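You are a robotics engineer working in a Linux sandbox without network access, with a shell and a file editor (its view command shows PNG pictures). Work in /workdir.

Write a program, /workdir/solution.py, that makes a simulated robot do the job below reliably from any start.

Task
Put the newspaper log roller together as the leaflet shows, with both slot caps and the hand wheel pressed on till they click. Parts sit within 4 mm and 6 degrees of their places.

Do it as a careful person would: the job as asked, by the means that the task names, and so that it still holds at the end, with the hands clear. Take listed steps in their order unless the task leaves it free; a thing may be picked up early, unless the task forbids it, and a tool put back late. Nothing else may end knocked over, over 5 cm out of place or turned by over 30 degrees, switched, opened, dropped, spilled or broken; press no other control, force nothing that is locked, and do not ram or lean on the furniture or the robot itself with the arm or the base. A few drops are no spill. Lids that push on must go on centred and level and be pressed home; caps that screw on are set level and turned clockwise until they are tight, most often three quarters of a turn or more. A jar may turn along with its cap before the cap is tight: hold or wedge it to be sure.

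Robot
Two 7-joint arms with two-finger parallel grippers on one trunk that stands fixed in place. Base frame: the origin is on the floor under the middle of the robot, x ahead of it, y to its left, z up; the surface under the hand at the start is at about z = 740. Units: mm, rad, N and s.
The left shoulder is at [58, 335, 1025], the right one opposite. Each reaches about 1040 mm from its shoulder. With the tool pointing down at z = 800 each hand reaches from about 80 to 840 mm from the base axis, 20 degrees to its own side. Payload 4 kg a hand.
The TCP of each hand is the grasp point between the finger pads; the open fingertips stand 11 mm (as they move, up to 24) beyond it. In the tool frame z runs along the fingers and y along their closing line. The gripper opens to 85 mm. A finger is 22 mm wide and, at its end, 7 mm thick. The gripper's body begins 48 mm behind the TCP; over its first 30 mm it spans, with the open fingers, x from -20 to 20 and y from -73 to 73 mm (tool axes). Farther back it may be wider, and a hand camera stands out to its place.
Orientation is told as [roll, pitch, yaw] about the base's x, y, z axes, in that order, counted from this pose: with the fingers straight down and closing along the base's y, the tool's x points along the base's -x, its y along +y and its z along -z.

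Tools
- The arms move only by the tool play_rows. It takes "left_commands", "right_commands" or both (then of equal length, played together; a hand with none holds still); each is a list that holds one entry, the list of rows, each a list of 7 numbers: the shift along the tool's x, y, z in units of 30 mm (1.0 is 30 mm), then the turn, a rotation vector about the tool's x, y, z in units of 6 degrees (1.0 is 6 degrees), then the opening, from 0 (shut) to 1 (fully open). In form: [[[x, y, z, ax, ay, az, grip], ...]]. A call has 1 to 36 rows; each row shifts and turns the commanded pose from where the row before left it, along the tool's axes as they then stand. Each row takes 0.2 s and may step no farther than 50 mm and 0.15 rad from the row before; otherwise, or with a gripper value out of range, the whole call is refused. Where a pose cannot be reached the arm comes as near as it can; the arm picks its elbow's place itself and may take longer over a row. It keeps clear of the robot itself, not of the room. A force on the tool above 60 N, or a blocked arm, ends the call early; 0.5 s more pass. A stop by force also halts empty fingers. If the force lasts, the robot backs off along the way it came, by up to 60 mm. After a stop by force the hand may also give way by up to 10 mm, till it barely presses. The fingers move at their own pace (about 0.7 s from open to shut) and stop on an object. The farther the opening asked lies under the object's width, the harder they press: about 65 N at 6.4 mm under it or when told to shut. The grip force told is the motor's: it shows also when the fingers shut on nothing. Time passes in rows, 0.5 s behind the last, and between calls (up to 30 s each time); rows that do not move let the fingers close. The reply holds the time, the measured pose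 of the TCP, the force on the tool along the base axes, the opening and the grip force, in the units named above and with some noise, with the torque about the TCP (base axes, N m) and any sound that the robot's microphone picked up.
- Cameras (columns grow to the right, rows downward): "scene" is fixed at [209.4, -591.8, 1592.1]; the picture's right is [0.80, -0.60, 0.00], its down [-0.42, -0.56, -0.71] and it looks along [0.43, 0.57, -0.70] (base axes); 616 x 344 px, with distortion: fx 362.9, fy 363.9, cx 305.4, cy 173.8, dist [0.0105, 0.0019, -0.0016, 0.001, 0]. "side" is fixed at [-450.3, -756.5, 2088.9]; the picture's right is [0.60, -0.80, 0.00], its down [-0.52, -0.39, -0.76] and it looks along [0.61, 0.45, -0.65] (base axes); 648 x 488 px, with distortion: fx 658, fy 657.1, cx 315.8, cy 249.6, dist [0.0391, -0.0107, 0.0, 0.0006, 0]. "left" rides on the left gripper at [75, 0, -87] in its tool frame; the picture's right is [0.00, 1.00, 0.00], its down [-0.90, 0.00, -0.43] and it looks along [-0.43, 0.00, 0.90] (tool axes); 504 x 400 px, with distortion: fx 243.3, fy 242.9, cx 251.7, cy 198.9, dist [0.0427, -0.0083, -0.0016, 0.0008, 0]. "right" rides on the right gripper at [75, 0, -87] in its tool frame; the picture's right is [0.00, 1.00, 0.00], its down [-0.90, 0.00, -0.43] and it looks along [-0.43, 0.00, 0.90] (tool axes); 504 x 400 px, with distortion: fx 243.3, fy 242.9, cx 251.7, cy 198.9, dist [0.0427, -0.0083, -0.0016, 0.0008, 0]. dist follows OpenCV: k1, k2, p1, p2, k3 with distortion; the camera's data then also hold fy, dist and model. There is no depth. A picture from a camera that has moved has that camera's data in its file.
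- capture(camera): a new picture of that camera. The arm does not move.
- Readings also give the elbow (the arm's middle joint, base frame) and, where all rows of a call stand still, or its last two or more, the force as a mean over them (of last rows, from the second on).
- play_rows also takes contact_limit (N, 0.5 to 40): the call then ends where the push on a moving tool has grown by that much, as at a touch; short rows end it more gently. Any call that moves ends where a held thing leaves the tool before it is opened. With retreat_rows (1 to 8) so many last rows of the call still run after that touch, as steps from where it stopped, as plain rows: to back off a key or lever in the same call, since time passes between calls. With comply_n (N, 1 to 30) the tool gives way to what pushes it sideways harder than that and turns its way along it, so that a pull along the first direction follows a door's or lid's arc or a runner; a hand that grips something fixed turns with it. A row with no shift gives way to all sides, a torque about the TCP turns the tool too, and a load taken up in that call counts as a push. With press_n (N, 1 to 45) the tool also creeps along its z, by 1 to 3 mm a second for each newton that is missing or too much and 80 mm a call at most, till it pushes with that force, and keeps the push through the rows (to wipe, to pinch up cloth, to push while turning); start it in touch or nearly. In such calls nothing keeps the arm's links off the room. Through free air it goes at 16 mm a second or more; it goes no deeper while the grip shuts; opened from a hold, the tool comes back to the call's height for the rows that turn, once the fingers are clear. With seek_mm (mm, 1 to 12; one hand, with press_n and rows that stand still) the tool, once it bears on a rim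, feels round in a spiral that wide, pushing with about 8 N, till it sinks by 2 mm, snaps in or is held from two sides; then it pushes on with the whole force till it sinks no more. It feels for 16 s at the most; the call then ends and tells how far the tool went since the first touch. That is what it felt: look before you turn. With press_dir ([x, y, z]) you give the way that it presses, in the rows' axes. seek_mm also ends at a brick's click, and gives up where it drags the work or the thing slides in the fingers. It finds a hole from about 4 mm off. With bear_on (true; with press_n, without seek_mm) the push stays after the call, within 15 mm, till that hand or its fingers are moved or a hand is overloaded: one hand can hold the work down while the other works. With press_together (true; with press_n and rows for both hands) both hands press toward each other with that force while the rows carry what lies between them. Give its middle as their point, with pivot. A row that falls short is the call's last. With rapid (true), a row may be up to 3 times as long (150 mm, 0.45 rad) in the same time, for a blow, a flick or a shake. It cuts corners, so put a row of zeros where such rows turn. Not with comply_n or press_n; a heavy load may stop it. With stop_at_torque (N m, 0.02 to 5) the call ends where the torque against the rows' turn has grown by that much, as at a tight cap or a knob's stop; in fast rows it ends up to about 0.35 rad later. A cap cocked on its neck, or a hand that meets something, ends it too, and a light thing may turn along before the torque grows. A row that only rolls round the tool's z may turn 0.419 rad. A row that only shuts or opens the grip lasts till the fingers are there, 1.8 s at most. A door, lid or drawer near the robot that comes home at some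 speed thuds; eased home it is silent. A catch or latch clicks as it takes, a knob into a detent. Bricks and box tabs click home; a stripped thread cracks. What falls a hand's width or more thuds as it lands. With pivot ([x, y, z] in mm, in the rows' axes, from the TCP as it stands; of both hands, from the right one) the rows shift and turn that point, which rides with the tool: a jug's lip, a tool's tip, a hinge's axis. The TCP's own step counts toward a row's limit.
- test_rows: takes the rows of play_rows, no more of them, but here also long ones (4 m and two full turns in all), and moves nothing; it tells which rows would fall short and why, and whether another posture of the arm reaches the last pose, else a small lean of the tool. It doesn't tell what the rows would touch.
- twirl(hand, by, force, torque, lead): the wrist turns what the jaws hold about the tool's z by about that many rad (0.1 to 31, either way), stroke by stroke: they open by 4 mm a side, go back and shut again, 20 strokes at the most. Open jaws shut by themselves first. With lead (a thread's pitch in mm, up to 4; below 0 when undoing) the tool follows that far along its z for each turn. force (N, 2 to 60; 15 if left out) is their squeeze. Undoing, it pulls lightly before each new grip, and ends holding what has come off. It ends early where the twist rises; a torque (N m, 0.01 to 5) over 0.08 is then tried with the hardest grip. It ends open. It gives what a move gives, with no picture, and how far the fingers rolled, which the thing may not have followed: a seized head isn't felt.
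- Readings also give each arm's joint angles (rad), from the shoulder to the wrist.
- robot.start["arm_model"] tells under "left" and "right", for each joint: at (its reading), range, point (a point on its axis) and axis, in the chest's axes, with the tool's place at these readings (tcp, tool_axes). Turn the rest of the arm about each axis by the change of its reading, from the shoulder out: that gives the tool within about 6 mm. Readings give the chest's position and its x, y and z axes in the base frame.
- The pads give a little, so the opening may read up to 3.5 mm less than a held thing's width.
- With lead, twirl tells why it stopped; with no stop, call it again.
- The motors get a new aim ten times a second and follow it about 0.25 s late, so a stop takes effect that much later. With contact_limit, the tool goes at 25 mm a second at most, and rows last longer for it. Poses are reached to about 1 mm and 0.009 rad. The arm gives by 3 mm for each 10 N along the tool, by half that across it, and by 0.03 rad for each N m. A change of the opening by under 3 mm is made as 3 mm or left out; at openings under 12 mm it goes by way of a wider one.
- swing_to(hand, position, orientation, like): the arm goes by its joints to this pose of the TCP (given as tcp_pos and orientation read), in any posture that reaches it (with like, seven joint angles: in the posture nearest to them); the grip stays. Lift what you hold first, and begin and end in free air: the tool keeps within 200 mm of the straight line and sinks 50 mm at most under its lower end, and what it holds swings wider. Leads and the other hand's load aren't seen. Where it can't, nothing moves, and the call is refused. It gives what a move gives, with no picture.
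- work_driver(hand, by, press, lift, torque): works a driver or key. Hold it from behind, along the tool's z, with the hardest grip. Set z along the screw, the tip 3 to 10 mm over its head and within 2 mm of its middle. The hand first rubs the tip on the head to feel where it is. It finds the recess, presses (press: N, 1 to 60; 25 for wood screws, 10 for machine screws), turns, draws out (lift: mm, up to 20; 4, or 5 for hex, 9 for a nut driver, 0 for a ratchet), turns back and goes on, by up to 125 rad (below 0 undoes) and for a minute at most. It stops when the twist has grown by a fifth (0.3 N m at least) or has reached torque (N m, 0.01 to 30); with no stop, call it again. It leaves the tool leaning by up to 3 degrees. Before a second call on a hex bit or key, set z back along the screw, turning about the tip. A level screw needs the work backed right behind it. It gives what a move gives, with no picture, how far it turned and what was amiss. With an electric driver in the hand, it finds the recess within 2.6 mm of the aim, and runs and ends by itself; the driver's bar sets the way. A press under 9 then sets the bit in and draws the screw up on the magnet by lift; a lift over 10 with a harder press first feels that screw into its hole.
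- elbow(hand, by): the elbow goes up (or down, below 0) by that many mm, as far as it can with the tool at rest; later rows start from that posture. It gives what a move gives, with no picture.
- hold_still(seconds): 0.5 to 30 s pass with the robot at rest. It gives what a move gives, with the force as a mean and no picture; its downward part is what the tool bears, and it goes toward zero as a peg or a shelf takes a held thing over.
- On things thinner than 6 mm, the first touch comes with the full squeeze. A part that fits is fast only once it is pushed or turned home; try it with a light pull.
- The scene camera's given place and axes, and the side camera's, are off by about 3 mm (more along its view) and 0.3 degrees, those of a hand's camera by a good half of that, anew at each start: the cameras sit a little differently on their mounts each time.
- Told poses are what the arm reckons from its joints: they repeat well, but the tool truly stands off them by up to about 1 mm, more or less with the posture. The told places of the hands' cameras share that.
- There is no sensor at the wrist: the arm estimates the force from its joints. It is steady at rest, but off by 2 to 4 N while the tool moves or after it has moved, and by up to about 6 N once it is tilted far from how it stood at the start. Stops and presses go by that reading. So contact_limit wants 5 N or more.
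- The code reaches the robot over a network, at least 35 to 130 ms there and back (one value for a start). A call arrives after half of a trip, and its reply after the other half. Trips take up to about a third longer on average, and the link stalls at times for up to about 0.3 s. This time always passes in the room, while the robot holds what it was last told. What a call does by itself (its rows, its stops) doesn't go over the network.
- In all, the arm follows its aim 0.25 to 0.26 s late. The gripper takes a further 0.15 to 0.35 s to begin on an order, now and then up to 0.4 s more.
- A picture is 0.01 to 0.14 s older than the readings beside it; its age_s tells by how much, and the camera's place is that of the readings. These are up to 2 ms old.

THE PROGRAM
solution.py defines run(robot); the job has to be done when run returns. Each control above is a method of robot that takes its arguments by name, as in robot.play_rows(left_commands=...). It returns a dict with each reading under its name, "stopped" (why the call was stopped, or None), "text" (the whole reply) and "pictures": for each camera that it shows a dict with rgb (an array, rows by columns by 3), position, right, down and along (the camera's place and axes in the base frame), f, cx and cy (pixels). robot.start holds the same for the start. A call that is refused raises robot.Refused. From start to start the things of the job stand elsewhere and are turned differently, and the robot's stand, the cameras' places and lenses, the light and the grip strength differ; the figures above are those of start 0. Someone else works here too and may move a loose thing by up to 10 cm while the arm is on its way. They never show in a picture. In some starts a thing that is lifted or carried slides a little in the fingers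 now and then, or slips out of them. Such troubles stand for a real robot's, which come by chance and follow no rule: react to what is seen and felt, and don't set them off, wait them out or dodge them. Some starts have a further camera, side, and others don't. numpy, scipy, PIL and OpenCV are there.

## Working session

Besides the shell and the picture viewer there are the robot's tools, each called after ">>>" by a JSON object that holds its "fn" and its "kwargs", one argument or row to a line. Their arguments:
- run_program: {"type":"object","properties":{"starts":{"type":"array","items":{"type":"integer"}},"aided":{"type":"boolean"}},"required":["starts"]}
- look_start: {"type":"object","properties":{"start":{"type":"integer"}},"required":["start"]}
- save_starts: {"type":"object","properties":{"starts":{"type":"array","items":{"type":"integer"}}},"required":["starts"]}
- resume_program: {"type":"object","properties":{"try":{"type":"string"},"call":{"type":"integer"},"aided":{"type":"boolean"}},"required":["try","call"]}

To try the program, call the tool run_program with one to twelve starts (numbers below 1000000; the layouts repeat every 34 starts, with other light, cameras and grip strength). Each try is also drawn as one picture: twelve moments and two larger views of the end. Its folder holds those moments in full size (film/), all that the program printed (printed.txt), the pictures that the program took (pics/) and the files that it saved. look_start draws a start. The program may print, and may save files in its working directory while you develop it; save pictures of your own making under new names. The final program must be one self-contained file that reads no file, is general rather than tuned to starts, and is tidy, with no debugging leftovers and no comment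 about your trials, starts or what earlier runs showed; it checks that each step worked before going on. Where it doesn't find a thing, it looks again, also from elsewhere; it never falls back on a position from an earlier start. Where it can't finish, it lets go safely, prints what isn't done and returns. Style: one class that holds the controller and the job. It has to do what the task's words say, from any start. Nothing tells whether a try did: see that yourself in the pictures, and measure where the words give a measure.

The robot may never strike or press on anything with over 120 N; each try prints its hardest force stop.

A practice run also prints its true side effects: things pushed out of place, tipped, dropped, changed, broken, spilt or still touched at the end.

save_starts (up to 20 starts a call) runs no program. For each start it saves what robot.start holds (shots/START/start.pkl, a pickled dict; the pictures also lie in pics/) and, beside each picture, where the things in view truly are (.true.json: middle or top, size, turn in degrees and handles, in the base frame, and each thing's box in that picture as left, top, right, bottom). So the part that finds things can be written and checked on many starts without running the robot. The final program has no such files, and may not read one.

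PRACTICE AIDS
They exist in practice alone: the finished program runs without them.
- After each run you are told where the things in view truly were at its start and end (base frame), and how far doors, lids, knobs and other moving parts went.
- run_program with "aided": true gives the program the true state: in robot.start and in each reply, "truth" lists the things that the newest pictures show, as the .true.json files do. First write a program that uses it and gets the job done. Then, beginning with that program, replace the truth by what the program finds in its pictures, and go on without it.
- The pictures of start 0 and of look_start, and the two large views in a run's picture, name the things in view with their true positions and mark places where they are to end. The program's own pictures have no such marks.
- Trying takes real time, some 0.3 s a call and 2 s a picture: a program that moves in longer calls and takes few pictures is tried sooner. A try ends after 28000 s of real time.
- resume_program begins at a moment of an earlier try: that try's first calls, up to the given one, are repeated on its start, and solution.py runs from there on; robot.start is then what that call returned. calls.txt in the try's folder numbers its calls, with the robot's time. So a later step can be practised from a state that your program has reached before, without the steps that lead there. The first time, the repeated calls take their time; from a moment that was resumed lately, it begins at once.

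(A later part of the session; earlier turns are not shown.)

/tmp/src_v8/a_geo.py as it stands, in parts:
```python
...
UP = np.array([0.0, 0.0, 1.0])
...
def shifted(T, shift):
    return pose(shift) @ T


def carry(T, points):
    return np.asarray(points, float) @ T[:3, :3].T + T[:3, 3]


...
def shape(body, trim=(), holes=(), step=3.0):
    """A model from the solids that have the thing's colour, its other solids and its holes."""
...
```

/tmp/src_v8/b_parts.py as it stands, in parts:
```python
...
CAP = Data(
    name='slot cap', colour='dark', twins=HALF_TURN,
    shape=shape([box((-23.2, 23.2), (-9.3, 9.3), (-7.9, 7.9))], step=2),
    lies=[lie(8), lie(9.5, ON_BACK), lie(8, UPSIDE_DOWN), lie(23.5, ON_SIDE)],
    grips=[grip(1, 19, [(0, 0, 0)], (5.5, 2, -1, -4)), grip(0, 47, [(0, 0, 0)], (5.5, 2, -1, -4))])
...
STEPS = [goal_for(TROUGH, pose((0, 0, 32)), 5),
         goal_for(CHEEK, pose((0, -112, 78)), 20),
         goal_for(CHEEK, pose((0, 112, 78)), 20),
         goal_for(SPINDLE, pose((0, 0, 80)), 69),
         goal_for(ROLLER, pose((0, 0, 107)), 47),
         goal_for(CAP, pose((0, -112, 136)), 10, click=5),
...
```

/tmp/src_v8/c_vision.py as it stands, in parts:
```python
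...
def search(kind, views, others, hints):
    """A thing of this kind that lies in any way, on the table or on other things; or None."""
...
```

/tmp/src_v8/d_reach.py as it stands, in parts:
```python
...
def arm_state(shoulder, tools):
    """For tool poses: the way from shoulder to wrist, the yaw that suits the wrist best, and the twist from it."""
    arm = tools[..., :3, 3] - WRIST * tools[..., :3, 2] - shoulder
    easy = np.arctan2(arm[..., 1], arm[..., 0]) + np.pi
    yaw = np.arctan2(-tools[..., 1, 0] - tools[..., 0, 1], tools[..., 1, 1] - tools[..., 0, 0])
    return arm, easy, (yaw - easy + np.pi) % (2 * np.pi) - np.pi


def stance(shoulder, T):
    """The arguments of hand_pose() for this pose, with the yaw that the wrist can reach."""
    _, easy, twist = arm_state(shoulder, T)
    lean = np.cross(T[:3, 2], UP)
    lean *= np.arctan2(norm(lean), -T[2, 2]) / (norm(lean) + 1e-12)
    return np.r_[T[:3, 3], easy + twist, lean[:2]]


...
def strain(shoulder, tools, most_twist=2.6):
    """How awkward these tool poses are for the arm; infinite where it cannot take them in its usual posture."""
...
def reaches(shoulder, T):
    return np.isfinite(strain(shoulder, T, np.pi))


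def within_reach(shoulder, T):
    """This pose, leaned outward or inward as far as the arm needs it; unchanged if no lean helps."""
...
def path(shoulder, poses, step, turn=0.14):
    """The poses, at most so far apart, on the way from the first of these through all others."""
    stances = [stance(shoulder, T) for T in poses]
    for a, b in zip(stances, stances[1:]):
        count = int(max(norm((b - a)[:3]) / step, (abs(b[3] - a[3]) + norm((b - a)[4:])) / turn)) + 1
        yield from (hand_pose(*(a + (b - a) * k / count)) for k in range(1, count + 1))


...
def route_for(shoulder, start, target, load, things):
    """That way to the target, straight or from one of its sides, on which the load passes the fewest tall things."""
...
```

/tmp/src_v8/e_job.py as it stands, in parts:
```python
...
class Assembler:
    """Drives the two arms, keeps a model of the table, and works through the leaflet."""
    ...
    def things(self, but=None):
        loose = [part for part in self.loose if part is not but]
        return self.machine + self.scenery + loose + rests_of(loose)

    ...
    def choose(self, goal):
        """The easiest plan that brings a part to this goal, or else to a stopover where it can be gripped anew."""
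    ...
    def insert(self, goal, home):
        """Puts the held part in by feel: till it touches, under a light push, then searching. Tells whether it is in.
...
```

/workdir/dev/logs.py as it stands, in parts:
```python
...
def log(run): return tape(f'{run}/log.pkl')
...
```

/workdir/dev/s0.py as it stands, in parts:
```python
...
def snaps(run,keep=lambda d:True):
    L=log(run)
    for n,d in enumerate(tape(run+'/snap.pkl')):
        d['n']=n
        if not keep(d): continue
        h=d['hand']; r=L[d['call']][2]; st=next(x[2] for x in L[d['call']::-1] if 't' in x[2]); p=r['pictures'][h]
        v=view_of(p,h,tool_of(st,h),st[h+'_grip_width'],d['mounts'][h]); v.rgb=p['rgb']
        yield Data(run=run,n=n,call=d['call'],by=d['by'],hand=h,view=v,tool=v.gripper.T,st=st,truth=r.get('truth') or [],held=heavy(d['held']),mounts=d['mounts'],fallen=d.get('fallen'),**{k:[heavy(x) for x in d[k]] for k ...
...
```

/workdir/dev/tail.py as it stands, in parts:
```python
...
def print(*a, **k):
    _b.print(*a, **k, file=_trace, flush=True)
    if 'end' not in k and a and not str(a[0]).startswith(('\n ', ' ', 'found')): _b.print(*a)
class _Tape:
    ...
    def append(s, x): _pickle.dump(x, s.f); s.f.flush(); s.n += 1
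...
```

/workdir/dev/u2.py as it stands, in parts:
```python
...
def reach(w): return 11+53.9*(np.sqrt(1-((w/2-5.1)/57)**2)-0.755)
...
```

```bash
cd /workdir && cat src/a_geo.py src/b_parts.py
```

```text
"""Puts the newspaper log roller together as its leaflet shows.

Every thing is a few convex solids. The hand cameras find it by its colour and
outline and measure it by its edges. A grasp is chosen that suits both the
place where a part lies and the place where it belongs; over that place the
part is measured again in the fingers, and then it is lowered by feel.
Units are mm, rad and N; a pose is a 4 x 4 matrix in the robot's base frame.
"""
from contextlib import suppress
from functools import lru_cache
from itertools import cycle, product
from types import SimpleNamespace as Data

import cv2
import numpy as np
from numpy.linalg import inv, norm
from scipy.spatial import ConvexHull
from scipy.spatial.transform import Rotation

TABLE = 740.0
TABLE_AREA = ((250, 1000), (-720, 720))
UP = np.array([0.0, 0.0, 1.0])
HANDS = ('left', 'right')


# Poses and solids

def pose(shift=(0, 0, 0), turn=(0, 0, 0)):
    """The pose with this origin and this rotation vector."""
    T = np.eye(4)
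    T[:3, :3] = cv2.Rodrigues(np.array(turn, float))[0]
    T[:3, 3] = shift
    return T


def turned(axis, degrees):
    return pose(turn=np.eye(3)[axis] * np.radians(degrees))


def shifted(T, shift):
    return pose(shift) @ T


def carry(T, points):
    return np.asarray(points, float) @ T[:3, :3].T + T[:3, 3]


def turn_of(T):
    return Rotation.from_matrix(T[:3, :3]).as_rotvec()


def apart(A, B):
    """The distance and the angle in degrees between two poses."""
    return norm(A[:3, 3] - B[:3, 3]), np.degrees(norm(turn_of(inv(A) @ B)))


def batches(items, size):
    return [items[first:first + size] for first in range(0, len(items), size)]


def box(xs, ys, zs):
    return np.array(list(product(xs, ys, zs)), float)


def rod(axis, centre, radius, ends, sides=24):
    angles = np.arange(sides) * 2 * np.pi / sides
    radius /= np.sqrt(np.cos(np.pi / sides))
    ring = centre + radius * np.c_[np.cos(angles), np.sin(angles)]
    return np.vstack([np.insert(ring, axis, end, axis=1) for end in ends])


def rim(outer, inner, zs, y=0):
    """Four walls round a rectangle, given by its outer and inner half sizes."""
    return ([box((-outer[0], outer[0]), (y + s * inner[1], y + s * outer[1]), zs) for s in (1, -1)]
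            + [box((s * inner[0], s * outer[0]), (y - inner[1], y + inner[1]), zs) for s in (1, -1)])


def faces(solid):
    planes = ConvexHull(solid).equations
    return planes[np.unique(planes.round(5), axis=0, return_index=True)[1]]


def edge_samples(solid, step):
    """Rows of: a point on an edge, the edge's direction, both faces' normals, a weight."""
    hull = ConvexHull(solid)
    rows = []
    for face, neighbours in enumerate(hull.neighbors):
        for k, other in enumerate(neighbours):
            first, second = hull.equations[face, :3], hull.equations[other, :3]
            if other > face and first @ second < 0.99999:
                a, b = solid[np.delete(hull.simplices[face], k)]
                length = norm(b - a)
                count = max(1, int(length / step))
                rows += [[*(a + (i + 0.5) / count * (b - a)), *((b - a) / length), *first, *second,
                          min(1, length / step)] for i in range(count)]
    return np.array(rows)


def shape(body, trim=(), holes=(), step=3.0):
    """A model from the solids that have the thing's colour, its other solids and its holes."""
    solids = [*body, *trim]
    planes = [faces(solid) for solid in solids]
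    rows = [edge_samples(hole, step) for hole in holes]
    for solid, own in zip(solids, planes):
        edges = edge_samples(solid, step)
        for other in planes:
            if other is not own:
                edges = edges[(edges[:, :3] @ other[:, :3].T + other[:, 3]).max(1) > 0.01]
        rows.append(edges)
    rows = np.vstack(rows)
    corners = np.vstack(body)
    low, high = corners.min(0), corners.max(0)
    inside = np.random.default_rng(0).uniform(low, high, (6000, 3))
    inside = inside[gap(stack(planes[:len(body)]), inside) < -0.5][:150]
    centre = (low + high) / 2
    return Data(body=body, solids=solids, planes=planes, walls=stack(planes), core=inside,
                points=rows[:, :3], along=rows[:, 3:6], normals=(rows[:, 6:9], rows[:, 9:12]),
                weight=rows[:, 12], smooth=(rows[:, 6:9] * rows[:, 9:12]).sum(1) > 0.85,
                extent=high - low, centre=centre, radius=norm(np.vstack(solids) - centre, axis=1).max())


def stack(planes):
    """The face planes of several convex solids, made ready for gap() and hidden()."""
    return Data(planes=np.vstack(planes), starts=np.cumsum([0] + [len(p) for p in planes[:-1]]))


def walls_of(things):
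    """The faces of these things, in the base frame."""
    return stack([planes @ back for thing in things for back in [inv(thing.T)] for planes in thing.shape.planes])


def gap(walls, points):
    """How far each point is at least from the solids; below zero inside one."""
    if len(points) > 2000:
        return np.concatenate([gap(walls, batch) for batch in batches(points, 2000)])
    heights = points @ walls.planes[:, :3].T + walls.planes[:, 3]
    return np.maximum.reduceat(heights, walls.starts, axis=1).min(1)


def hidden(walls, points, eye, grow):
    """Which points the solids, grown by so much, hide from the eye."""
    near = points @ walls.planes[:, :3].T + walls.planes[:, 3] - grow
    far = walls.planes[:, :3] @ eye + walls.planes[:, 3] - grow
    crossing = near / np.where(near == far, 1, near - far)
    enters = np.where(near > 0, np.where(far > 0, 2, crossing), 0)
    leaves = np.where((near <= 0) & (far > 0), crossing, 1)
    return (np.maximum.reduceat(enters, walls.starts, axis=1)
            < np.minimum.reduceat(leaves, walls.starts, axis=1)).any(1)


# The things of the job, each in the axes that it has on the finished machine:
# x away from the robot, y along the shafts to the left, z up.

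def cheek_solids():
    def prong(*levels):
        return np.vstack([box((s * inner, s * outer), (-6, 6), (z,)) for inner, outer, z in levels])
    solids = [box((-6.3, 6.3), (-6, 6), (-60, -4))]
    for s in (1, -1):
        solids += [prong((6.3, 35, -60), (6.3, 35, -4), (6.3, 19.7, 25)),
                   prong((6.3, 19.7, 25), (6.3, 19.7, 57), (7.7, 19.7, 60))]
    return solids


def base_shape():
    trim = rim((32, 95), (29, 92), (18, 23))
    for s in (1, -1):
        trim += rim((39.3, 10.3), (35.5, 6.5), (18, 38), s * 112)
        trim += [rod(2, (-60, s * 70), 8, (18, 62)), rod(2, (-60, s * 70), 4, (62, 78))]
        trim += [rod(2, (x, s * 138), 7, (18, 19), 16) for x in (-72.5, 57.5)]
    return shape([box((-85, 70), (-150, 150), (0, 18))], trim, step=4)


def leaflet_shape():
    """The leaflet's stand, known by the two large pictures at the foot of its sheet."""
    sheet = pose((-96.5, 0, 0)) @ turned(1, -63)
    pictures = ([(16, -32), (16, -163), (86, -163), (86, -32)],
                [(48, 151), (16, 79), (39, 51), (71, 69), (95, 125)])
    body = [carry(sheet, [(*corner, z) for corner in outline for z in (0, -1.5)]) for outline in pictures]
    stand = np.vstack([box((-95.5, 96.5), (-210, 210), (0,)), box((39,), (-210, 210), (264,))])
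    return shape(body, [stand], step=8)


def lie(height, turn=np.eye(4), rest=None):
    """A way to lie: the height of the thing's middle, its attitude, and the rest under it."""
    rest = rest and Data(name='rest', colour='wood', shape=shape(rest, step=20))
    return Data(T=pose((0, 0, height)) @ turn, rest=rest)


def grip(axis, width, points, bites, squeeze=85):
    """A way to hold: the closing axis, where the pads meet it, and how far the tips go past, the best first."""
    return Data(axis=axis, width=width, points=points, bites=bites, shut=max(width - squeeze, 0))


def along_y(offsets, z=0):
    return [(0, y, z) for y in sorted({*offsets, *np.negative(offsets)})]


def trough_shape():
    def outline(x, y, z):
        return np.vstack([box((-x, x), (2.5 - y, y - 2.5), (z,)), box((2.5 - x, x - 2.5), (-y, y), (z,))])
    body = np.vstack([outline(26.8, 89.8, -14), outline(27.35, 90.3, 14)])
    return shape([body], holes=[box((-25, 25), (-88, 88), (-14, 14.1))])


def barrel(radius):
    return np.vstack([rod(1, (0, 0), radius, (-103.5, 103.5)), rod(1, (0, 0), radius - 1.5, (-105, 105))])


def shaft_rest(top):
    return [box((-26, 26), (-80, 80), (0, 8))] + [box((-21, 21), (s * 66, s * 80), (8, top)) for s in (1, -1)]


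SAME = np.eye(4)
HALF_TURN = [SAME, turned(2, 180)]
ROUND = [turned(1, 15 * k) for k in range(24)]
ON_SIDE, ON_FACE, ON_BACK, UPSIDE_DOWN = turned(1, 90), turned(0, -90), turned(0, 90), turned(1, 180)

BASE = Data(name='base', colour='wood', shape=base_shape(), lies=[lie(0)], twins=[SAME])
LEAFLET = Data(name='leaflet', colour='print', shape=leaflet_shape(), lies=[lie(0)], twins=[SAME])
TROUGH = Data(
    name='water trough', colour='blue', twins=HALF_TURN, shape=trough_shape(), lies=[lie(14)],
    grips=[grip(0, 55, along_y((0, 12, 35, 70), 5), (10, 5, 0, -2.5), squeeze=5)])
CHEEK = Data(
    name='side cheek', colour='green', twins=HALF_TURN, shape=shape(cheek_solids(), step=2),
    lies=[lie(68, rest=[box((-45, 45), (-22, 22), (0, 8)), box((-42, 42), (-13, 13), (8, 26))]),
          lie(60), lie(6, ON_BACK), lie(35, ON_SIDE)],
    grips=[grip(1, 12, [(0, 0, 45)], (14, 7)), grip(0, 70, [(0, 0, -16), (0, 0, -45)], (8, 3, 0, -3)),
           grip(0, 40, [(0, 0, 40)], (8, 3, 0, -3))])
SPINDLE = Data(
    name='winding spindle', colour='steel', twins=ROUND,
    shape=shape([barrel(11), rod(1, (0, 0), 6, (105, 121)), rod(1, (0, 0), 6, (-148.5, -105))],
                [rod(1, (0, 0), 9, (-134.7, -131.4))]),
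    lies=[lie(19, rest=shaft_rest(19)), lie(11)],
    grips=[grip(0, 22, along_y((0, 10, 20, 50, 90)), (8.5, 6, 3))])
ROLLER = Data(
    name='pressure roller', colour='dark', twins=[a @ b for a in HALF_TURN for b in ROUND],
    shape=shape([barrel(16)], [rod(1, (0, 0), 6, (s * 105, s * 121.8)) for s in (1, -1)]),
    lies=[lie(24, rest=shaft_rest(24)), lie(16)],
    grips=[grip(0, 32, along_y((0, 10, 20, 50, 90)), (12, 8, 4))])
CAP = Data(
    name='slot cap', colour='dark', twins=HALF_TURN,
    shape=shape([box((-23.2, 23.2), (-9.3, 9.3), (-7.9, 7.9))], step=2),
    lies=[lie(8), lie(9.5, ON_BACK), lie(8, UPSIDE_DOWN), lie(23.5, ON_SIDE)],
    grips=[grip(1, 19, [(0, 0, 0)], (5.5, 2, -1, -4)), grip(0, 47, [(0, 0, 0)], (5.5, 2, -1, -4))])
BOARD = Data(
    name='feed board', colour='wood', twins=[a @ b for a in HALF_TURN for b in (SAME, UPSIDE_DOWN)],
    shape=shape([box((-18, 18), (-95, 95), (-6, 6))], holes=[rod(2, (0, s * 70), 4.3, (-6.1, 6.1)) for s in (1, -1)]),
    lies=[lie(6), lie(18, ON_SIDE)],
    grips=[grip(0, 36, along_y((0, 12, 30, 50, 80)), (4.3, 1)), grip(2, 12, along_y((0, 30)), (0, -8, -11))])
WHEEL = Data(
    name='hand wheel', colour='yellow', twins=ROUND,
    shape=shape([rod(1, (0, 0), 26, (-16, 1), 32), rod(1, (0, 0), 12, (1, 16))],
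                holes=[rod(1, (0, 0), 7.5, (8, 16.1))]),
    lies=[lie(32, rest=[box((-35, 35), (-42, 28), (0, 8)), box((-25, 25), (-24, 8), (8, 18))]),
          lie(16, ON_BACK), lie(16, ON_FACE), lie(26)],
    grips=[grip(0, 52, [(0, -7.5, 0)], (11, 6, 2, -1))])

SHAFTS = (SPINDLE, ROLLER)
# A board that is held by its faces is set down aslant, and then falls flat.
ASLANT = lie(16.2, turned(1, 40))
COLLAR = box((-7, 0, 7), range(-137, -128), (0,))
JOURNAL = box((0,), (-145, -142, -139, -127, -124), (0,))


def goal_for(kind, T, depth=0, way=-UP, click=0, let_go=0, stand_off=0, nooks=(), lie=None):
    """Where a part is to go, the depth and way it goes in, and how far short of it the fingers open.

    For a part that is pressed on, click is how far the fingers may go past its place.
    Nooks are poses beside the place into which the part could fall; it waits stand_off before them.
    A goal with a lie is a stopover on the table.
    """
    return Data(kind=kind, T=T, depth=depth, way=np.array(way, float), click=click, let_go=let_go,
                stand_off=stand_off, nooks=nooks, lie=lie)


STEPS = [goal_for(TROUGH, pose((0, 0, 32)), 5),
         goal_for(CHEEK, pose((0, -112, 78)), 20),
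         goal_for(CHEEK, pose((0, 112, 78)), 20),
         goal_for(SPINDLE, pose((0, 0, 80)), 69),
         goal_for(ROLLER, pose((0, 0, 107)), 47),
         goal_for(CAP, pose((0, -112, 136)), 10, click=5),
         goal_for(CAP, pose((0, 112, 136)), 10, click=5),
         goal_for(BOARD, pose((-60, 0, 69)), 15, let_go=9, stand_off=12,
                  nooks=[pose((x, 0, -33)) @ ON_SIDE for x in (15, 20)]),
         goal_for(WHEEL, pose((0, -151, 80)), 14, way=(0, 1, 0), click=10)]


def landings(goal):
    """Where and how a part may lie that has left the fingers at this goal."""
    return [(goal.T @ nook, None) for nook in (SAME, *goal.nooks)]


def thing_at(kind, T, way=None, score=1):
    """A thing of this kind in this pose, and the way it lies on the table if it does."""
    return Data(kind=kind, shape=kind.shape, T=T, way=way, score=score, views=[])


def rests_of(things):
    """The holders and rests that these things lie on."""
    return [thing_at(thing.way.rest, thing.T @ inv(thing.way.T)) for thing in things if thing.way and thing.way.rest]


# The gripper, in the tool's axes

CAMERA = np.array([75.0, 0.0, -87.0])


def tip_reach(opening):
    """How far the fingertips stand beyond the TCP."""
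    return 11 + 53.9 * (np.sqrt(1 - ((opening / 2 - 5.1) / 57) ** 2) - 0.755)


@lru_cache(None)
def gripper_shape(opening):
    """What the gripper hides from its own camera."""
    tip, half = tip_reach(opening), opening / 2
    solids = [np.vstack([box((-20, 20), (-20, 20), (-53,)), box((-38, 38), (-34, 34), (-70, -160))])]
    for s in (1, -1):
        def slab(x, ys, zs):
            return box((-x, x), s * np.array(ys), zs)
        solids += [slab(11, (half, half + 6.5), (tip - 37.5, tip)),
                   np.vstack([slab(7, (half + 6, half + 11), (tip - 7,)),
                              slab(13, (half + 2, half + 13), (tip - 40, tip - 50))]),
                   np.vstack([slab(13, (half + 2, half + 13), (tip - 50,)), slab(20, (5, 22), (-80,))]),
                   np.vstack([slab(13, (half + 10, half + 27), (tip - 45,)), slab(13, (half + 31.5,), (tip - 50,)),
                              slab(13, (25, 60 + opening / 7), (-62 - opening / 5, -90))])]
    return Data(solids=solids, planes=[faces(solid) for solid in solids])


@lru_cache(None)
def hand_points(opening):
    """Points all over the gripper, its camera and the wrist, to keep them clear of things."""
    housing = [box((-59, 105), (-20, 20), (-78, -118)), box((0, 75), (-47, 47), (-135, -160)),
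               rod(2, (0, 0), 52, (-160, -360), 8)]
    return np.vstack([*(solids := gripper_shape(opening).solids + housing),
                      *(edge_samples(solid, 7 + 13 * (np.ptp(solid) > 200))[:, :3] for solid in solids)])


def pad_shape(opening):
    """The outline of the two finger pads, by which a hand camera is calibrated."""
    tip, sides = tip_reach(opening), np.array([0.1, 7.2]) + opening / 2
    pads = shape([np.vstack([box((-11, 11), s * sides, (tip - 37.5, tip - 3.5)), box((-7.5, 7.5), s * sides, (tip,))])
                  for s in (1, -1)], step=1.5)
    pads.smooth[:] = True
    pads.weight *= pads.points[:, 2] > tip - 36
    return pads
```

```bash
cd /workdir && cat dev/jq.py; cat dev/logs.py | head -40; grep -n "TROUBLE\|did not\|cap" runs/033_start130/printed.txt | cut -c1-220 | head -50
```

```text
# joint ranges per run
from s0 import *
for r in sorted(r for a in sys.argv[1:] for r in glob.glob(f'runs/{a}*')):
    L=log(r); s=r[5:]
    for h in HANDS:
        I=[i for i,x in enumerate(L) if 't' in x[2]]; Q=np.array([L[i][2][h+'_joint angles'] for i in I]); k=Q[:,1].argmin()
        s+=f" {h[0]} q1 {Q[:,0].min():.1f}..{Q[:,0].max():.1f} q2min {Q[k,1]:.2f}@{I[k]} {np.array(L[I[k]][2][h+'_tcp_pos']).astype(int)} q3 {Q[:,2].min():.1f}..{Q[:,2].max():.1f} q5 {Q[:,4].min():.1f}..{Q[:,4].max():.1f}|"
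    print(s, 'short:',sum('out of reach' in x[2].get('text','') for x in L))
import pickle, numpy as np, cv2, sys
def tape(name):
    f=open(name,'rb'); x=pickle.load(f)
    if isinstance(x,list): return x
    x=[x]
    while True:
        try: x.append(pickle.load(f))
        except Exception: return x
def log(run): return tape(f'{run}/log.pkl')
def shots(run):
    out=[]; st=None
    for i,(n,kw,r) in enumerate(log(run)):
        if 't' in r: st=r
        if n=='capture': out.append((i,kw['camera'],r['pictures'][kw['camera']],st,r.get('truth')))
    return out
def sheet(run,idx=None,out='view/a.png',cols=4,s=1.0,gamma=.8):
    S=shots(run); ims=[]
    for k,(i,h,p,st,_) in enumerate(S):
        if idx is not None and k not in idx: continue
        im=cv2.resize(p['rgb'][...,::-1],None,fx=s,fy=s,interpolation=cv2.INTER_CUBIC); im=(255*(im/255)**gamma).astype(np.uint8)
        cv2.putText(im,f'{k} (call {i}) {h} t={st["t"]}',(5,15),0,.5,(0,0,255),1); ims.append(im)
    while len(ims)%cols: ims.append(ims[0]*0)
    cv2.imwrite(out,np.vstack([np.hstack(ims[i:i+cols]) for i in range(0,len(ims),cols)]))
if __name__=='__main__':
    a=sys.argv; idx=eval(a[2]) if len(a)>2 else None
    sheet(a[1],idx,cols=int(a[3]) if len(a)>3 else 4,s=float(a[4]) if len(a)>4 else 1)
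2:the slot cap has left the fingers; looking again
3:the left hand did not arrive (None); looking again
4:the left hand did not arrive (None); looking again
5:the left hand did not arrive (None); looking again
6:the slot cap has left the fingers; looking again
```

```bash
cd /workdir && cat > /tmp/q.py <<'E'
import sys; sys.path.insert(0,'dev')
from logs import *
L=log('runs/033_start130')
for i in list(range(277,284))+list(range(325,334)):
    n,kw,r=L[i]
    if 't' in r:
        print(i,n,len(kw.get('left_commands',[[]])[0]),r['left_tcp_pos'],r['left_orientation'],r['left_joint angles'],r['left_elbow'])
        t=r['text']; 
        if 'reach' in t or 'short' in t: print('    ',t[:500])
E
python3 /tmp/q.py; grep -n "slot cap" runs/033_start130/trace.txt | cut -c1-200
```

```text
277 play_rows 2 [744.2, 170.1, 767.0] [0.0, 0.524, 1.988] [-0.122, 1.11, -0.335, 1.127, -0.271, 0.723, 1.342] [433.0, 380.9, 1213.9]
278 play_rows 3 [743.7, 169.9, 791.3] [0.0, 0.524, 1.988] [-0.12, 1.072, -0.332, 1.126, -0.267, 0.759, 1.319] [425.1, 379.9, 1228.1]
279 play_rows 36 [823.9, 163.4, 831.4] [0.613, -0.995, -2.126] [-0.152, 1.644, -0.344, 0.021, -0.766, 1.532, -1.129] [474.2, 398.8, 996.1]
     t: 545.1
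left_tcp_pos: [823.9, 163.4, 831.4]
left_orientation: [0.613, -0.995, -2.126]
left_wrist_force: [0.0, 0.0, 0.6]
left_torque: [-0.24, -0.25, -0.15]
left_grip_width: 46.3
left_grip_force: 34.8
left_joint angles: [-0.152, 1.644, -0.344, 0.021, -0.766, 1.532, -1.129]
left_elbow: [474.2, 398.8, 996.1]
left hand out of reach, approached as far as the arm can: row 34 (row 34: joint 4 at its end (1 is at the shoulder); short by 1.0 mm and 0.087 rad)
right_tcp_pos: [400.3, -580.1, 1057.2]
right_
280 play_rows 12 [663.3, 41.4, 886.3] [0.611, -0.988, -2.119] [-0.243, 1.059, -0.508, 1.405, -0.974, 0.82, -0.62] [413.2, 424.1, 1234.1]
281 play_rows 36 [813.5, 232.8, 828.9] [0.646, -0.984, -2.152] [-0.248, 1.646, -0.321, 0.026, -0.784, 1.602, -1.061] [465.0, 439.0, 994.9]
     t: 552.0
left_tcp_pos: [813.5, 232.8, 828.9]
left_orientation: [0.646, -0.984, -2.152]
left_wrist_force: [-0.4, -0.4, 1.3]
left_torque: [-0.08, -0.2, -0.09]
left_grip_width: 46.3
left_grip_force: 34.9
left_joint angles: [-0.248, 1.646, -0.321, 0.026, -0.784, 1.602, -1.061]
left_elbow: [465.0, 439.0, 994.9]
left hand out of reach, approached as far as the arm can: row 13 (row 13: joint 4 at its end (1 is at the shoulder); short by 11.0 mm and 0.017 rad)
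right_tcp_pos: [400.2, -580.1, 1057.2]
righ
282 play_rows 8 [811.3, 233.1, 829.0] [0.704, -0.957, -2.229] [-0.251, 1.642, -0.309, 0.038, -0.798, 1.606, -1.004] [465.1, 440.1, 997.0]
     t: 553.0
left_tcp_pos: [811.3, 233.1, 829.0]
left_orientation: [0.704, -0.957, -2.229]
left_wrist_force: [-0.1, 0.1, 0.9]
left_torque: [-0.3, -0.32, -0.1]
left_grip_width: 46.3
left_grip_force: 34.1
left_joint angles: [-0.251, 1.642, -0.309, 0.038, -0.798, 1.606, -1.004]
left_elbow: [465.1, 440.1, 997.0]
left hand out of reach, approached as far as the arm can: row 1 (row 1: joint 4 at its end (1 is at the shoulder); short by 2.0 mm and 0.052 rad)
right_tcp_pos: [400.3, -580.0, 1057.2]
right_ori
283 play_rows 24 [744.2, 169.8, 801.9] [-0.002, 0.522, 1.988] [-0.103, 1.049, -0.295, 1.126, -0.307, 0.777, 1.333] [420.8, 373.0, 1235.9]
326 play_rows 1 [744.8, 171.2, 766.4] [-0.007, 0.523, 1.991] [-0.141, 1.115, -0.377, 1.138, -0.213, 0.7, 1.304] [432.0, 389.1, 1211.9]
327 play_rows 2 [744.5, 171.4, 766.4] [-0.007, 0.523, 1.991] [-0.141, 1.114, -0.377, 1.14, -0.213, 0.7, 1.304] [432.0, 389.1, 1211.9]
328 play_rows 3 [744.5, 171.5, 791.5] [-0.007, 0.523, 1.99] [-0.133, 1.072, -0.358, 1.134, -0.232, 0.742, 1.297] [424.2, 384.9, 1228.0]
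329 play_rows 36 [824.2, 163.4, 831.5] [0.62, -0.991, -2.135] [-0.154, 1.637, -0.326, 0.037, -0.782, 1.525, -1.117] [473.9, 400.1, 998.9]
     t: 657.7
left_tcp_pos: [824.2, 163.4, 831.5]
left_orientation: [0.62, -0.991, -2.135]
left_wrist_force: [0.1, -0.4, -0.5]
left_torque: [-0.32, -0.35, -0.04]
left_grip_width: 46.3
left_grip_force: 34.0
left_joint angles: [-0.154, 1.637, -0.326, 0.037, -0.782, 1.525, -1.117]
left_elbow: [473.9, 400.1, 998.9]
left hand out of reach, approached as far as the arm can: row 34 (row 34: joint 4 at its end (1 is at the shoulder); short by 1.0 mm and 0.087 rad)
right_tcp_pos: [400.6, -580.0, 1059.3]
right
330 play_rows 12 [662.5, 40.7, 886.9] [0.618, -0.99, -2.128] [-0.237, 1.056, -0.496, 1.407, -0.988, 0.831, -0.607] [413.1, 421.9, 1235.0]
331 play_rows 36 [873.3, 296.0, 798.3] [-0.152, 0.584, 1.913] [-0.22, 1.391, -0.431, 0.382, -0.133, 1.127, 1.421] [461.9, 426.1, 1103.0]
332 play_rows 2 [873.3, 296.3, 798.5] [-0.152, 0.585, 1.915] [-0.222, 1.391, -0.431, 0.382, -0.133, 1.127, 1.419] [461.9, 426.1, 1103.0]
333 play_rows 3 [873.4, 295.4, 823.9] [-0.152, 0.585, 1.915] [-0.215, 1.365, -0.428, 0.358, -0.133, 1.169, 1.398] [460.9, 423.9, 1113.9]
60:  384 slot cap right 7.0 19 45 [-5.  0. 22.] [ 0.21  0.   -0.98] skew 0 
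71:  422 slot cap left 9.3 47 73 [  0. -11.  19.] [ 0.    0.5  -0.87] skew 0 
72:   seen 1.0 1.0 [0.6 0.4]   seen 1.0 1.0 [0.3 0.5]the slot cap has left the fingers; looking again
76:  516 slot cap left 11.2 47 73 [  0. -17.  10.] [ 0.    0.87 -0.5 ] skew 0 
83:  630 slot cap left 11.2 47 73 [  0. -17.  10.] [ 0.    0.87 -0.5 ] skew 0 
86:the slot cap has left the fingers; looking again
90:  735 slot cap left 9.4 47 73 [ 0. -9. 20.] [ 0.    0.41 -0.91] skew 4 
```

```bash
cd /workdir && cat dev/s0.py dev/tail.py dev/p2.py | head -150; ls runs/033_start130
```

```text
# snapshots of a run, as objects
import sys,time,glob; sys.path.insert(0,'dev')
from logs import *
exec(''.join(open(f'src/{n}.py').read() for n in ('a_geo','b_parts','c_vision','d_reach','e_job')))
np.set_printoptions(suppress=True,precision=1,linewidth=200)
KINDS={k.name:k for k in (TROUGH,CHEEK,WHEEL,ROLLER,SPINDLE,BOARD,CAP,BASE,LEAFLET)}
def tool_of(st,h):
    T=pose(st[h+'_tcp_pos']); T[:3,:3]=Rotation.from_euler('xyz',st[h+'_orientation']).as_matrix(); return T@DOWN
def heavy(d):
    if d is None: return None
    if 'rest' in d: return thing_at(KINDS[d['rest']].lies[0].rest,d['T'])
    k=KINDS[d['kind']]
    if 'gripped' in d: return Data(kind=k,shape=k.shape,hold=k.grips[d['hold']],gripped=d['gripped'],in_hand=d['in_hand'])
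    return thing_at(k,d['T'],None if d['way'] is None else k.lies[d['way']])
def snaps(run,keep=lambda d:True):
    L=log(run)
    for n,d in enumerate(tape(run+'/snap.pkl')):
        d['n']=n
        if not keep(d): continue
        h=d['hand']; r=L[d['call']][2]; st=next(x[2] for x in L[d['call']::-1] if 't' in x[2]); p=r['pictures'][h]
        v=view_of(p,h,tool_of(st,h),st[h+'_grip_width'],d['mounts'][h]); v.rgb=p['rgb']
        yield Data(run=run,n=n,call=d['call'],by=d['by'],hand=h,view=v,tool=v.gripper.T,st=st,truth=r.get('truth') or [],held=heavy(d['held']),mounts=d['mounts'],fallen=d.get('fallen'),**{k:[heavy(x) for x in d[k]] for k in('machine','scenery','loose')})
def middle(kind,T): return carry(T,(0,-14,0) if kind is SPINDLE else (0,0,0))
def true_of(s,kind,T):
    c=[t for t in s.truth if t['name']==kind.name]
    return min(c,key=lambda t:norm(t['centre']-middle(kind,T))) if c else None
def true_base(s): 
    p=s.machine[0].T[:3,3]; return np.array([round((p[0]-640)/50)*50+640,round(p[1]/50)*50,740.])
def draw(v,things,s=2,others=None,gamma=.8,at=None,size=100):
    im=cv2.resize(v.rgb[...,::-1],None,fx=s,fy=s,interpolation=cv2.INTER_CUBIC); im=(255*(im/255)**gamma).astype(np.uint8)
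    for t in things:
        P,_,_=edges_in_sight(v,t,things if others is None else others)
        if len(P):
            for u in project(v,P): cv2.circle(im,tuple(np.round(((u+.5)*s-.5)*16).astype(int)),12,(0,0,255),-1,cv2.LINE_AA,4)
    if at is not None:
        x,y=(project(v,np.array([at],float))[0]*s).astype(int); r=size*s; im=np.pad(im,((r,r),(r,r),(0,0)))[max(y,0):max(y,0)+2*r,max(x,0):max(x,0)+2*r]
        im=np.pad(im,((0,2*r-im.shape[0]),(0,2*r-im.shape[1]),(0,0)))
    return np.ascontiguousarray(im)
def label(im,t): cv2.putText(im,t,(4,14),0,.45,(0,255,255),1); return im
def tile(ims,cols,out='view/a.png'):
    ims=list(ims)
    while len(ims)%cols: ims.append(ims[0]*0)
    cv2.imwrite(out,np.vstack([np.hstack(ims[i:i+cols]) for i in range(0,len(ims),cols)]))
def recalibrated(run,keep):
    """snapshots with the present calibration code applied"""
    S=list(snaps(run,lambda d:d['n']<10 or keep(d))); vs=[s.view for s in S[:10]]; old=S[-1].machine[0].T; base=thing_at(BASE,old,BASE.lies[0])
    fit([(v,base) for v in vs],[lying(base)],[],10); M=calibrate(vs,base)
    for s in S[10:]:
        s.view.T=s.view.T@inv(s.mounts[s.hand])@M[s.hand]; s.mounts=M
        for t,st in zip(s.machine,[Data(T=SAME)]+STEPS): t.T=base.T@st.T
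    return S[10:]


# ---- development recorder (not part of the final program)
import pickle as _pickle, time as _time, builtins as _b
_trace = open('trace.txt', 'w')
def print(*a, **k):
    _b.print(*a, **k, file=_trace, flush=True)
    if 'end' not in k and a and not str(a[0]).startswith(('\n ', ' ', 'found')): _b.print(*a)
class _Tape:
    def __init__(s, name): s.f, s.n = open(name, 'wb'), 0
    def append(s, x): _pickle.dump(x, s.f); s.f.flush(); s.n += 1
    def __len__(s): return s.n
class _Recorder:
    def __init__(s, robot):
        s._r = robot; s.start = robot.start; s.Refused = robot.Refused; s.log = _Tape('log.pkl'); s.log.append(('start', {}, robot.start))
    def __getattr__(s, name):
        def call(**kw):
            r = getattr(s._r, name)(**kw); s.log.append((name, kw, r)); return r
        return call

_snaps = _Tape('snap.pkl')
_look = Assembler.look
def _light(t):
    if t is None: return None
    d = dict(T=getattr(t, 'T', None))
    if t.kind.name != 'rest': d.update(kind=t.kind.name, way=None if getattr(t, 'way', None) is None else [w is t.way for w in t.kind.lies].index(True))
    else: d.update(rest=[k.name for k in (CHEEK, SPINDLE, ROLLER, WHEEL) if k.lies[0].rest is t.kind][0])
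    if hasattr(t, 'gripped'): d.update(gripped=t.gripped, in_hand=t.in_hand, hold=[g is t.hold for g in t.kind.grips].index(True))
    return d
def _hooked(self, *a, **k):
    import sys
    v = _look(self, *a, **k)
    _snaps.append(dict(call=len(self.robot.log) - 1, by=sys._getframe(1).f_code.co_name, hand=self.hand, mounts=dict(self.mounts), held=_light(self.held),
                       machine=[_light(t) for t in self.machine], scenery=[_light(t) for t in self.scenery], loose=[_light(t) for t in self.loose], fallen={k: [(T, None) for T, w in v] for k, v in self.fallen.items()}))
    return v
Assembler.look = _hooked
_travel = Assembler.travel
def _dropping(self, target):
    # practice only: lets a share of the loads fall on the way
    if not (self.held and _DROP) or getattr(self.held, 'tested', 0): return _travel(self, target)
    self.held.tested = 1
    if not hasattr(self, '_rng'): self._rng = np.random.default_rng(int(abs(self.robot.start['left_tcp_pos'][0] * 1000 + self.robot.start['right_tcp_pos'][1] * 10)) + _SEED); self._dropped = {}
    n = len(self.machine)
    if self._dropped.get(n) or self._rng.random() > _DROP.get(self.held.kind.name.split()[1], 0): return _travel(self, target)
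    self._dropped[n] = 1; play = self.play; width = self.held.hold.width
    def broken(changes, **k):
        at = int(self._rng.uniform(_DROP.get('late', 0), _DROP.get('early', 1)) * len(changes)); start = max(0, at - 8)
        if start: play(changes[:start])
        rows = [[*(T[:3, 3] / 30).tolist(), *(turn_of(T) / np.radians(6)).tolist(), (self.openings[self.hand] if i < at - 1 else width + 14) / OPEN] for i, T in list(enumerate(changes))[start:at + 5]]
        self.state = self.robot.play_rows(**{f'{self.hand}_commands': [rows]})
        print(' DROPPED', self.held.kind.name, at, len(changes), self.tool()[:3, 3].round()); return 'dropped'
    self.play = broken
    try: _travel(self, target)
    finally: del self.play
Assembler.travel = _dropping
_insert = Assembler.insert
def _hovering(self, goal, home):
    # practice only: lets a share of the loads fall just before they go in
    if not hasattr(self, '_rng2'): self._rng2 = np.random.default_rng(int(abs(self.robot.start['left_tcp_pos'][0] * 1000)) + _SEED); self._hover = {}
    n, rng = len(self.machine), self._rng2
    if not goal.lie and not self._hover.get(n) and rng.random() < _DROP.get('h' + goal.kind.name.split()[1], 0):
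        self.move(shifted(self.aims[self.hand], np.r_[rng.normal(0, 2.5, 2), rng.uniform(0, 20)]) @ turned(2, rng.normal(0, 2)), step=10)
        self.jaws(self.held.hold.width + 8); print(' DROPPED', goal.kind.name, 'hover'); self._hover[n] = 1; self.check_load()
    if not goal.lie: self._hover[n] = 1
    return _insert(self, goal, home)
Assembler.insert = _hovering
if 'nopress' in _DROP:
    _press = Assembler.press
    Assembler.press = lambda self, *a: None if self.held else _press(self, *a)
_run = run
def run(robot):
    global _rec
    _rec = rec = _Recorder(robot); t0 = _time.process_time()
    try: _run(rec)
    finally:
        import resource; print('cpu', round(_time.process_time() - t0, 1), 'calls', len(rec.log), 'pictures', len(_snaps), 'MB', resource.getrusage(0).ru_maxrss // 1024)
# the planner, offline, on the state at the first survey picture after a given "no way" trouble
from s0 import *
def state(r,call):
    s=next(snaps(r,lambda d:d['call']>call and d['by']=='survey')); A=Assembler(Data(start=log(r)[0][2])); A.machine,A.scenery,A.loose,A.fallen=s.machine,s.scenery,s.loose,s.fallen
    step=STEPS[len(A.machine)-1]; base=A.machine[0].T; return A,Data(**{**vars(step),'T':base@step.T,'way':base[:3,:3]@step.way})
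if __name__=='__main__':
  for r in sorted(r for a in sys.argv[1:] for r in glob.glob(f'runs/{a}*')):
    T=open(r+'/trace.txt').read().split('\n')
    for a,b in zip(T,T[1:]):
        if 'no way' in a:
            try: A,goal=state(r,int(b.split()[-1]))
            except (StopIteration,FileNotFoundError): continue
            p=[p for p in A.loose if p.kind is goal.kind][0]; t0=time.process_time()
            try: plan=A.choose(goal); res=f'{plan.hand} cost {plan.cost:.1f} open {plan.opening} stop {bool(plan.goal.lie)}'
            except RuntimeError as e: res='NO WAY'
            print(r[5:],b.split()[-1],p.kind.name,(p.T[:3,3]-A.machine[0].T[:3,3]).round(),p.T[:3,1].round(2),p.way and [w is p.way for w in p.kind.lies].index(True),res,round(time.process_time()-t0,1))
calls.txt
film
film.png
log.pkl
pics
printed.txt
snap.pkl
solution.py
trace.txt
```

```bash
cd /workdir && cat > /tmp/q.py <<'E'
import sys,glob,re; sys.path.insert(0,'dev')
from logs import *
for r in sorted(glob.glob('runs/029*')+glob.glob('runs/03[123]*')):
    try: L=log(r)
    except Exception as e: print(r,'no log'); continue
    out=[]
    for i,(n,kw,x) in enumerate(L):
        t=x.get('text','')
        m=re.search(r'out of reach[^\n]*',t)
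        if m and n!='start': out.append(f"{i}:{m.group(0)[-110:]}")
    print(r[5:],len(L),len(out)); 
    for o in out[:6]: print('    ',o)
E
python3 /tmp/q.py
```

```text
029_start102 267 1
     266:out of reach, approached as far as the arm can: row 1
029_start103 577 8
     110:out of reach, approached as far as the arm can: row 1
     344:out of reach, approached as far as the arm can: row 1
     346:out of reach, approached as far as the arm can: row 1
     358:out of reach, approached as far as the arm can: row 1
     373:out of reach, approached as far as the arm can: row 1
     375:out of reach, approached as far as the arm can: row 1
029_start104 367 4
     34:out of reach, approached as far as the arm can: row 1
     182:out of reach, approached as far as the arm can: row 1
     285:out of reach, approached as far as the arm can: row 1
     366:out of reach, approached as far as the arm can: row 1
029_start105 270 2
     112:out of reach, approached as far as the arm can: row 1
     215:out of reach, approached as far as the arm can: row 1
029_start106 268 2
     242:out of reach, approached as far as the arm can: row 1
     267:out of reach, approached as far as the arm can: row 1
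029_start107 353 1
     274:out of reach, approached as far as the arm can: row 1
029_start108 394 4
     116:out of reach, approached as far as the arm can: row 1
     138:out of reach, approached as far as the arm can: row 1
     184:out of reach, approached as far as the arm can: row 1
     268:out of reach, approached as far as the arm can: row 1
029_start109 257 5
     4:out of reach, approached as far as the arm can: row 1
     132:out of reach, approached as far as the arm can: row 1
     202:out of reach, approached as far as the arm can: row 1
     249:out of reach, approached as far as the arm can: row 1
     256:out of reach, approached as far as the arm can: row 1
031_start111 319 4
     186:out of reach, approached as far as the arm can: row 1
     233:out of reach, approached as far as the arm can: row 1
     241:out of reach, approached as far as the arm can: row 1
     318:out of reach, approached as far as the arm can: row 1
031_start112 324 3
     46:out of reach, approached as far as the arm can: row 1
     259:out of reach, approached as far as the arm can: row 1
     316:out of reach, approached as far as the arm can: row 1
031_start113 386 3
     249:out of reach, approached as far as the arm can: row 1
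     256:out of reach, approached as far as the arm can: row 1
     385:out of reach, approached as far as the arm can: row 1
031_start114 356 3
     158:out of reach, approached as far as the arm can: row 1
     237:out of reach, approached as far as the arm can: row 1
     331:out of reach, approached as far as the arm can: row 1
031_start115 366 6
     226:out of reach, approached as far as the arm can: row 1
     263:out of reach, approached as far as the arm can: row 1
     275:out of reach, approached as far as the arm can: row 1
     287:out of reach, approached as far as the arm can: row 1
     357:out of reach, approached as far as the arm can: row 1
     365:out of reach, approached as far as the arm can: row 1
032_start103 369 6
     110:out of reach, approached as far as the arm can: row 1
     150:out of reach, approached as far as the arm can: row 1
     157:out of reach, approached as far as the arm can: row 1
     285:out of reach, approached as far as the arm can: row 1
     290:out of reach, approached as far as the arm can: row 1
     293:out of reach, approached as far as the arm can: row 1
032_start116 360 6
     109:out of reach, approached as far as the arm can: row 1
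     160:out of reach, approached as far as the arm can: row 1
     183:out of reach, approached as far as the arm can: row 1
     249:out of reach, approached as far as the arm can: row 1
     273:out of reach, approached as far as the arm can: row 1
     280:out of reach, approached as far as the arm can: row 1
032_start117 259 0
032_start118 253 2
     178:out of reach, approached as far as the arm can: row 1
     252:out of reach, approached as far as the arm can: row 1
032_start119 302 3
     107:out of reach, approached as far as the arm can: row 1
     223:out of reach, approached as far as the arm can: row 1
     226:out of reach, approached as far as the arm can: row 1
032_start120 301 3
     79:out of reach, approached as far as the arm can: row 1
     141:out of reach, approached as far as the arm can: row 1
     300:out of reach, approached as far as the arm can: row 1
032_start121 252 1
     106:out of reach, approached as far as the arm can: row 1
032_start122 265 1
     111:out of reach, approached as far as the arm can: row 1
033_start123 304 0
033_start124 393 6
     110:out of reach, approached as far as the arm can: row 1
     202:out of reach, approached as far as the arm can: row 1
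     264:out of reach, approached as far as the arm can: row 1
     267:out of reach, approached as far as the arm can: row 1
     274:out of reach, approached as far as the arm can: row 1
     314:out of reach, approached as far as the arm can: row 1
033_start125 390 8
     114:out of reach, approached as far as the arm can: row 1
     165:out of reach, approached as far as the arm can: row 1
     262:out of reach, approached as far as the arm can: row 1
     304:out of reach, approached as far as the arm can: row 1
     306:out of reach, approached as far as the arm can: row 1
     313:out of reach, approached as far as the arm can: row 1
033_start126 302 4
     151:out of reach, approached as far as the arm can: row 1
     174:out of reach, approached as far as the arm can: row 1
     276:out of reach, approached as far as the arm can: row 1
     301:out of reach, approached as far as the arm can: row 1
033_start127 353 3
     108:out of reach, approached as far as the arm can: row 1
     234:out of reach, approached as far as the arm can: row 1
     275:out of reach, approached as far as the arm can: row 1
033_start128 350 2
     88:out of reach, approached as far as the arm can: row 1
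     291:out of reach, approached as far as the arm can: row 1
033_start129 304 2
     15:out of reach, approached as far as the arm can: row 1
     115:out of reach, approached as far as the arm can: row 1
033_start130 471 6
     271:out of reach, approached as far as the arm can: row 1
     279: far as the arm can: row 34 (row 34: joint 4 at its end (1 is at the shoulder); short by 1.0 mm and 0.087 rad)
     281:far as the arm can: row 13 (row 13: joint 4 at its end (1 is at the shoulder); short by 11.0 mm and 0.017 rad)
     282:as far as the arm can: row 1 (row 1: joint 4 at its end (1 is at the shoulder); short by 2.0 mm and 0.052 rad)
     321:out of reach, approached as far as the arm can: row 1
     329: far as the arm can: row 34 (row 34: joint 4 at its end (1 is at the shoulder); short by 1.0 mm and 0.087 rad)
033_start131 260 2
     44:out of reach, approached as far as the arm can: row 1
     259:out of reach, approached as far as the arm can: row 1
033_start132 264 1
     263:out of reach, approached as far as the arm can: row 1
```

```bash
cd /workdir && cat > /tmp/q.py <<'E'
import sys; sys.path.insert(0,'dev')
from p2 import *
r='runs/033_start130'
s=next(snaps(r,lambda d:d['call']==273)); A=Assembler(Data(start=log(r)[0][2])); A.machine,A.scenery,A.loose,A.fallen=s.machine,s.scenery,s.loose,s.fallen
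step=STEPS[len(A.machine)-1]; base=A.machine[0].T; goal=Data(**{**vars(step),'T':base@step.T,'way':base[:3,:3]@step.way})
plan=A.choose(goal); print(plan.hand,plan.cost,plan.part.T[:3,3],plan.part.T[:3,:3].round(2))
sh=plan.shoulder
start=shifted(plan.part.T@plan.take,UP*25); target=shifted(goal.T@plan.twin@inv(plan.gripped[0]),UP*42)
print(stance(sh,start).round(2).tolist(),stance(sh,target).round(2).tolist(), strain(sh,start),strain(sh,target))
A.loose=[p for p in A.loose if p is not plan.part]
load=carry(plan.gripped[0],CAP.shape.points[::3])
route=route_for(sh,start,target,load[::4],A.things())
for T in route: print(stance(sh,T).round(2).tolist(),reaches(sh,T),reaches(sh,within_reach(sh,T)),round(norm(arm_state(sh,T)[0])))
E
python3 /tmp/q.py
```

```text
left 11.1554199142873 [747.1 161.  749.5] [[-0.9  0.  -0.5]
 [-0.5  0.   0.9]
 [ 0.   1.   0. ]]
[742.76, 169.68, 791.23, 2.03, -0.47, -0.23] [690.66, 29.37, 927.66, 4.71, -1.05, 0.0] 1.4085405772060688 5.716879060748626
[742.76, 169.68, 791.23, 2.03, -0.47, -0.23] True True 617
[754.51, 168.83, 810.72, 2.03, -0.47, -0.23] True True 630
[766.26, 167.98, 830.21, 2.03, -0.47, -0.23] True True 644
[778.01, 167.12, 849.7, 2.03, -0.47, -0.23] True True 658
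[789.76, 166.27, 869.19, 2.03, -0.47, -0.23] True True 673
[801.51, 165.42, 888.68, 2.03, -0.47, -0.23] True True 688
[813.26, 164.57, 908.17, 2.03, -0.47, -0.23] True True 703
[825.01, 163.72, 927.66, 2.03, -0.47, -0.23] True True 719
[825.01, 163.72, 927.66, 2.15, -0.49, -0.22] True True 721
[825.01, 163.72, 927.66, 2.26, -0.52, -0.21] True True 723
[825.01, 163.72, 927.66, 2.37, -0.54, -0.2] True True 726
[825.01, 163.72, 927.66, 2.48, -0.56, -0.19] False True 728
[825.01, 163.72, 927.66, 2.59, -0.59, -0.19] False True 730
[825.01, 163.72, 927.66, 2.7, -0.61, -0.18] False True 732
[825.01, 163.72, 927.66, 2.82, -0.64, -0.17] False True 734
[825.01, 163.72, 927.66, 2.93, -0.66, -0.16] False True 737
[825.01, 163.72, 927.66, 3.04, -0.69, -0.15] False True 739
[825.01, 163.72, 927.66, 3.15, -0.71, -0.14] False True 741
[825.01, 163.72, 927.66, 3.26, -0.73, -0.13] False True 744
[825.01, 163.72, 927.66, 3.37, -0.76, -0.12] False True 746
[825.01, 163.72, 927.66, 3.48, -0.78, -0.11] False True 748
[825.01, 163.72, 927.66, 3.6, -0.81, -0.1] False True 751
[825.01, 163.72, 927.66, 3.71, -0.83, -0.09] False True 753
[825.01, 163.72, 927.66, 3.82, -0.85, -0.08] False True 756
[825.01, 163.72, 927.66, 3.93, -0.88, -0.07] False True 758
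[825.01, 163.72, 927.66, 4.04, -0.9, -0.06] False True 760
[825.01, 163.72, 927.66, 4.15, -0.93, -0.05] False True 763
[825.01, 163.72, 927.66, 4.27, -0.95, -0.04] False True 765
[825.01, 163.72, 927.66, 4.38, -0.97, -0.03] False True 768
[825.01, 163.72, 927.66, 4.49, -1.0, -0.02] False True 770
[825.01, 163.72, 927.66, 4.6, -1.02, -0.01] False True 773
[825.01, 163.72, 927.66, 4.71, -1.05, 0.0] False False 775
[808.21, 146.92, 927.66, 4.71, -1.05, 0.0] False True 757
[791.42, 130.13, 927.66, 4.71, -1.05, 0.0] False True 738
[774.63, 113.33, 927.66, 4.71, -1.05, 0.0] True True 720
[757.83, 96.54, 927.66, 4.71, -1.05, 0.0] True True 703
[741.04, 79.75, 927.66, 4.71, -1.05, 0.0] True True 686
[724.25, 62.95, 927.66, 4.71, -1.05, 0.0] True True 669
[707.45, 46.16, 927.66, 4.71, -1.05, 0.0] True True 652
[690.66, 29.37, 927.66, 4.71, -1.05, 0.0] True True 636
```

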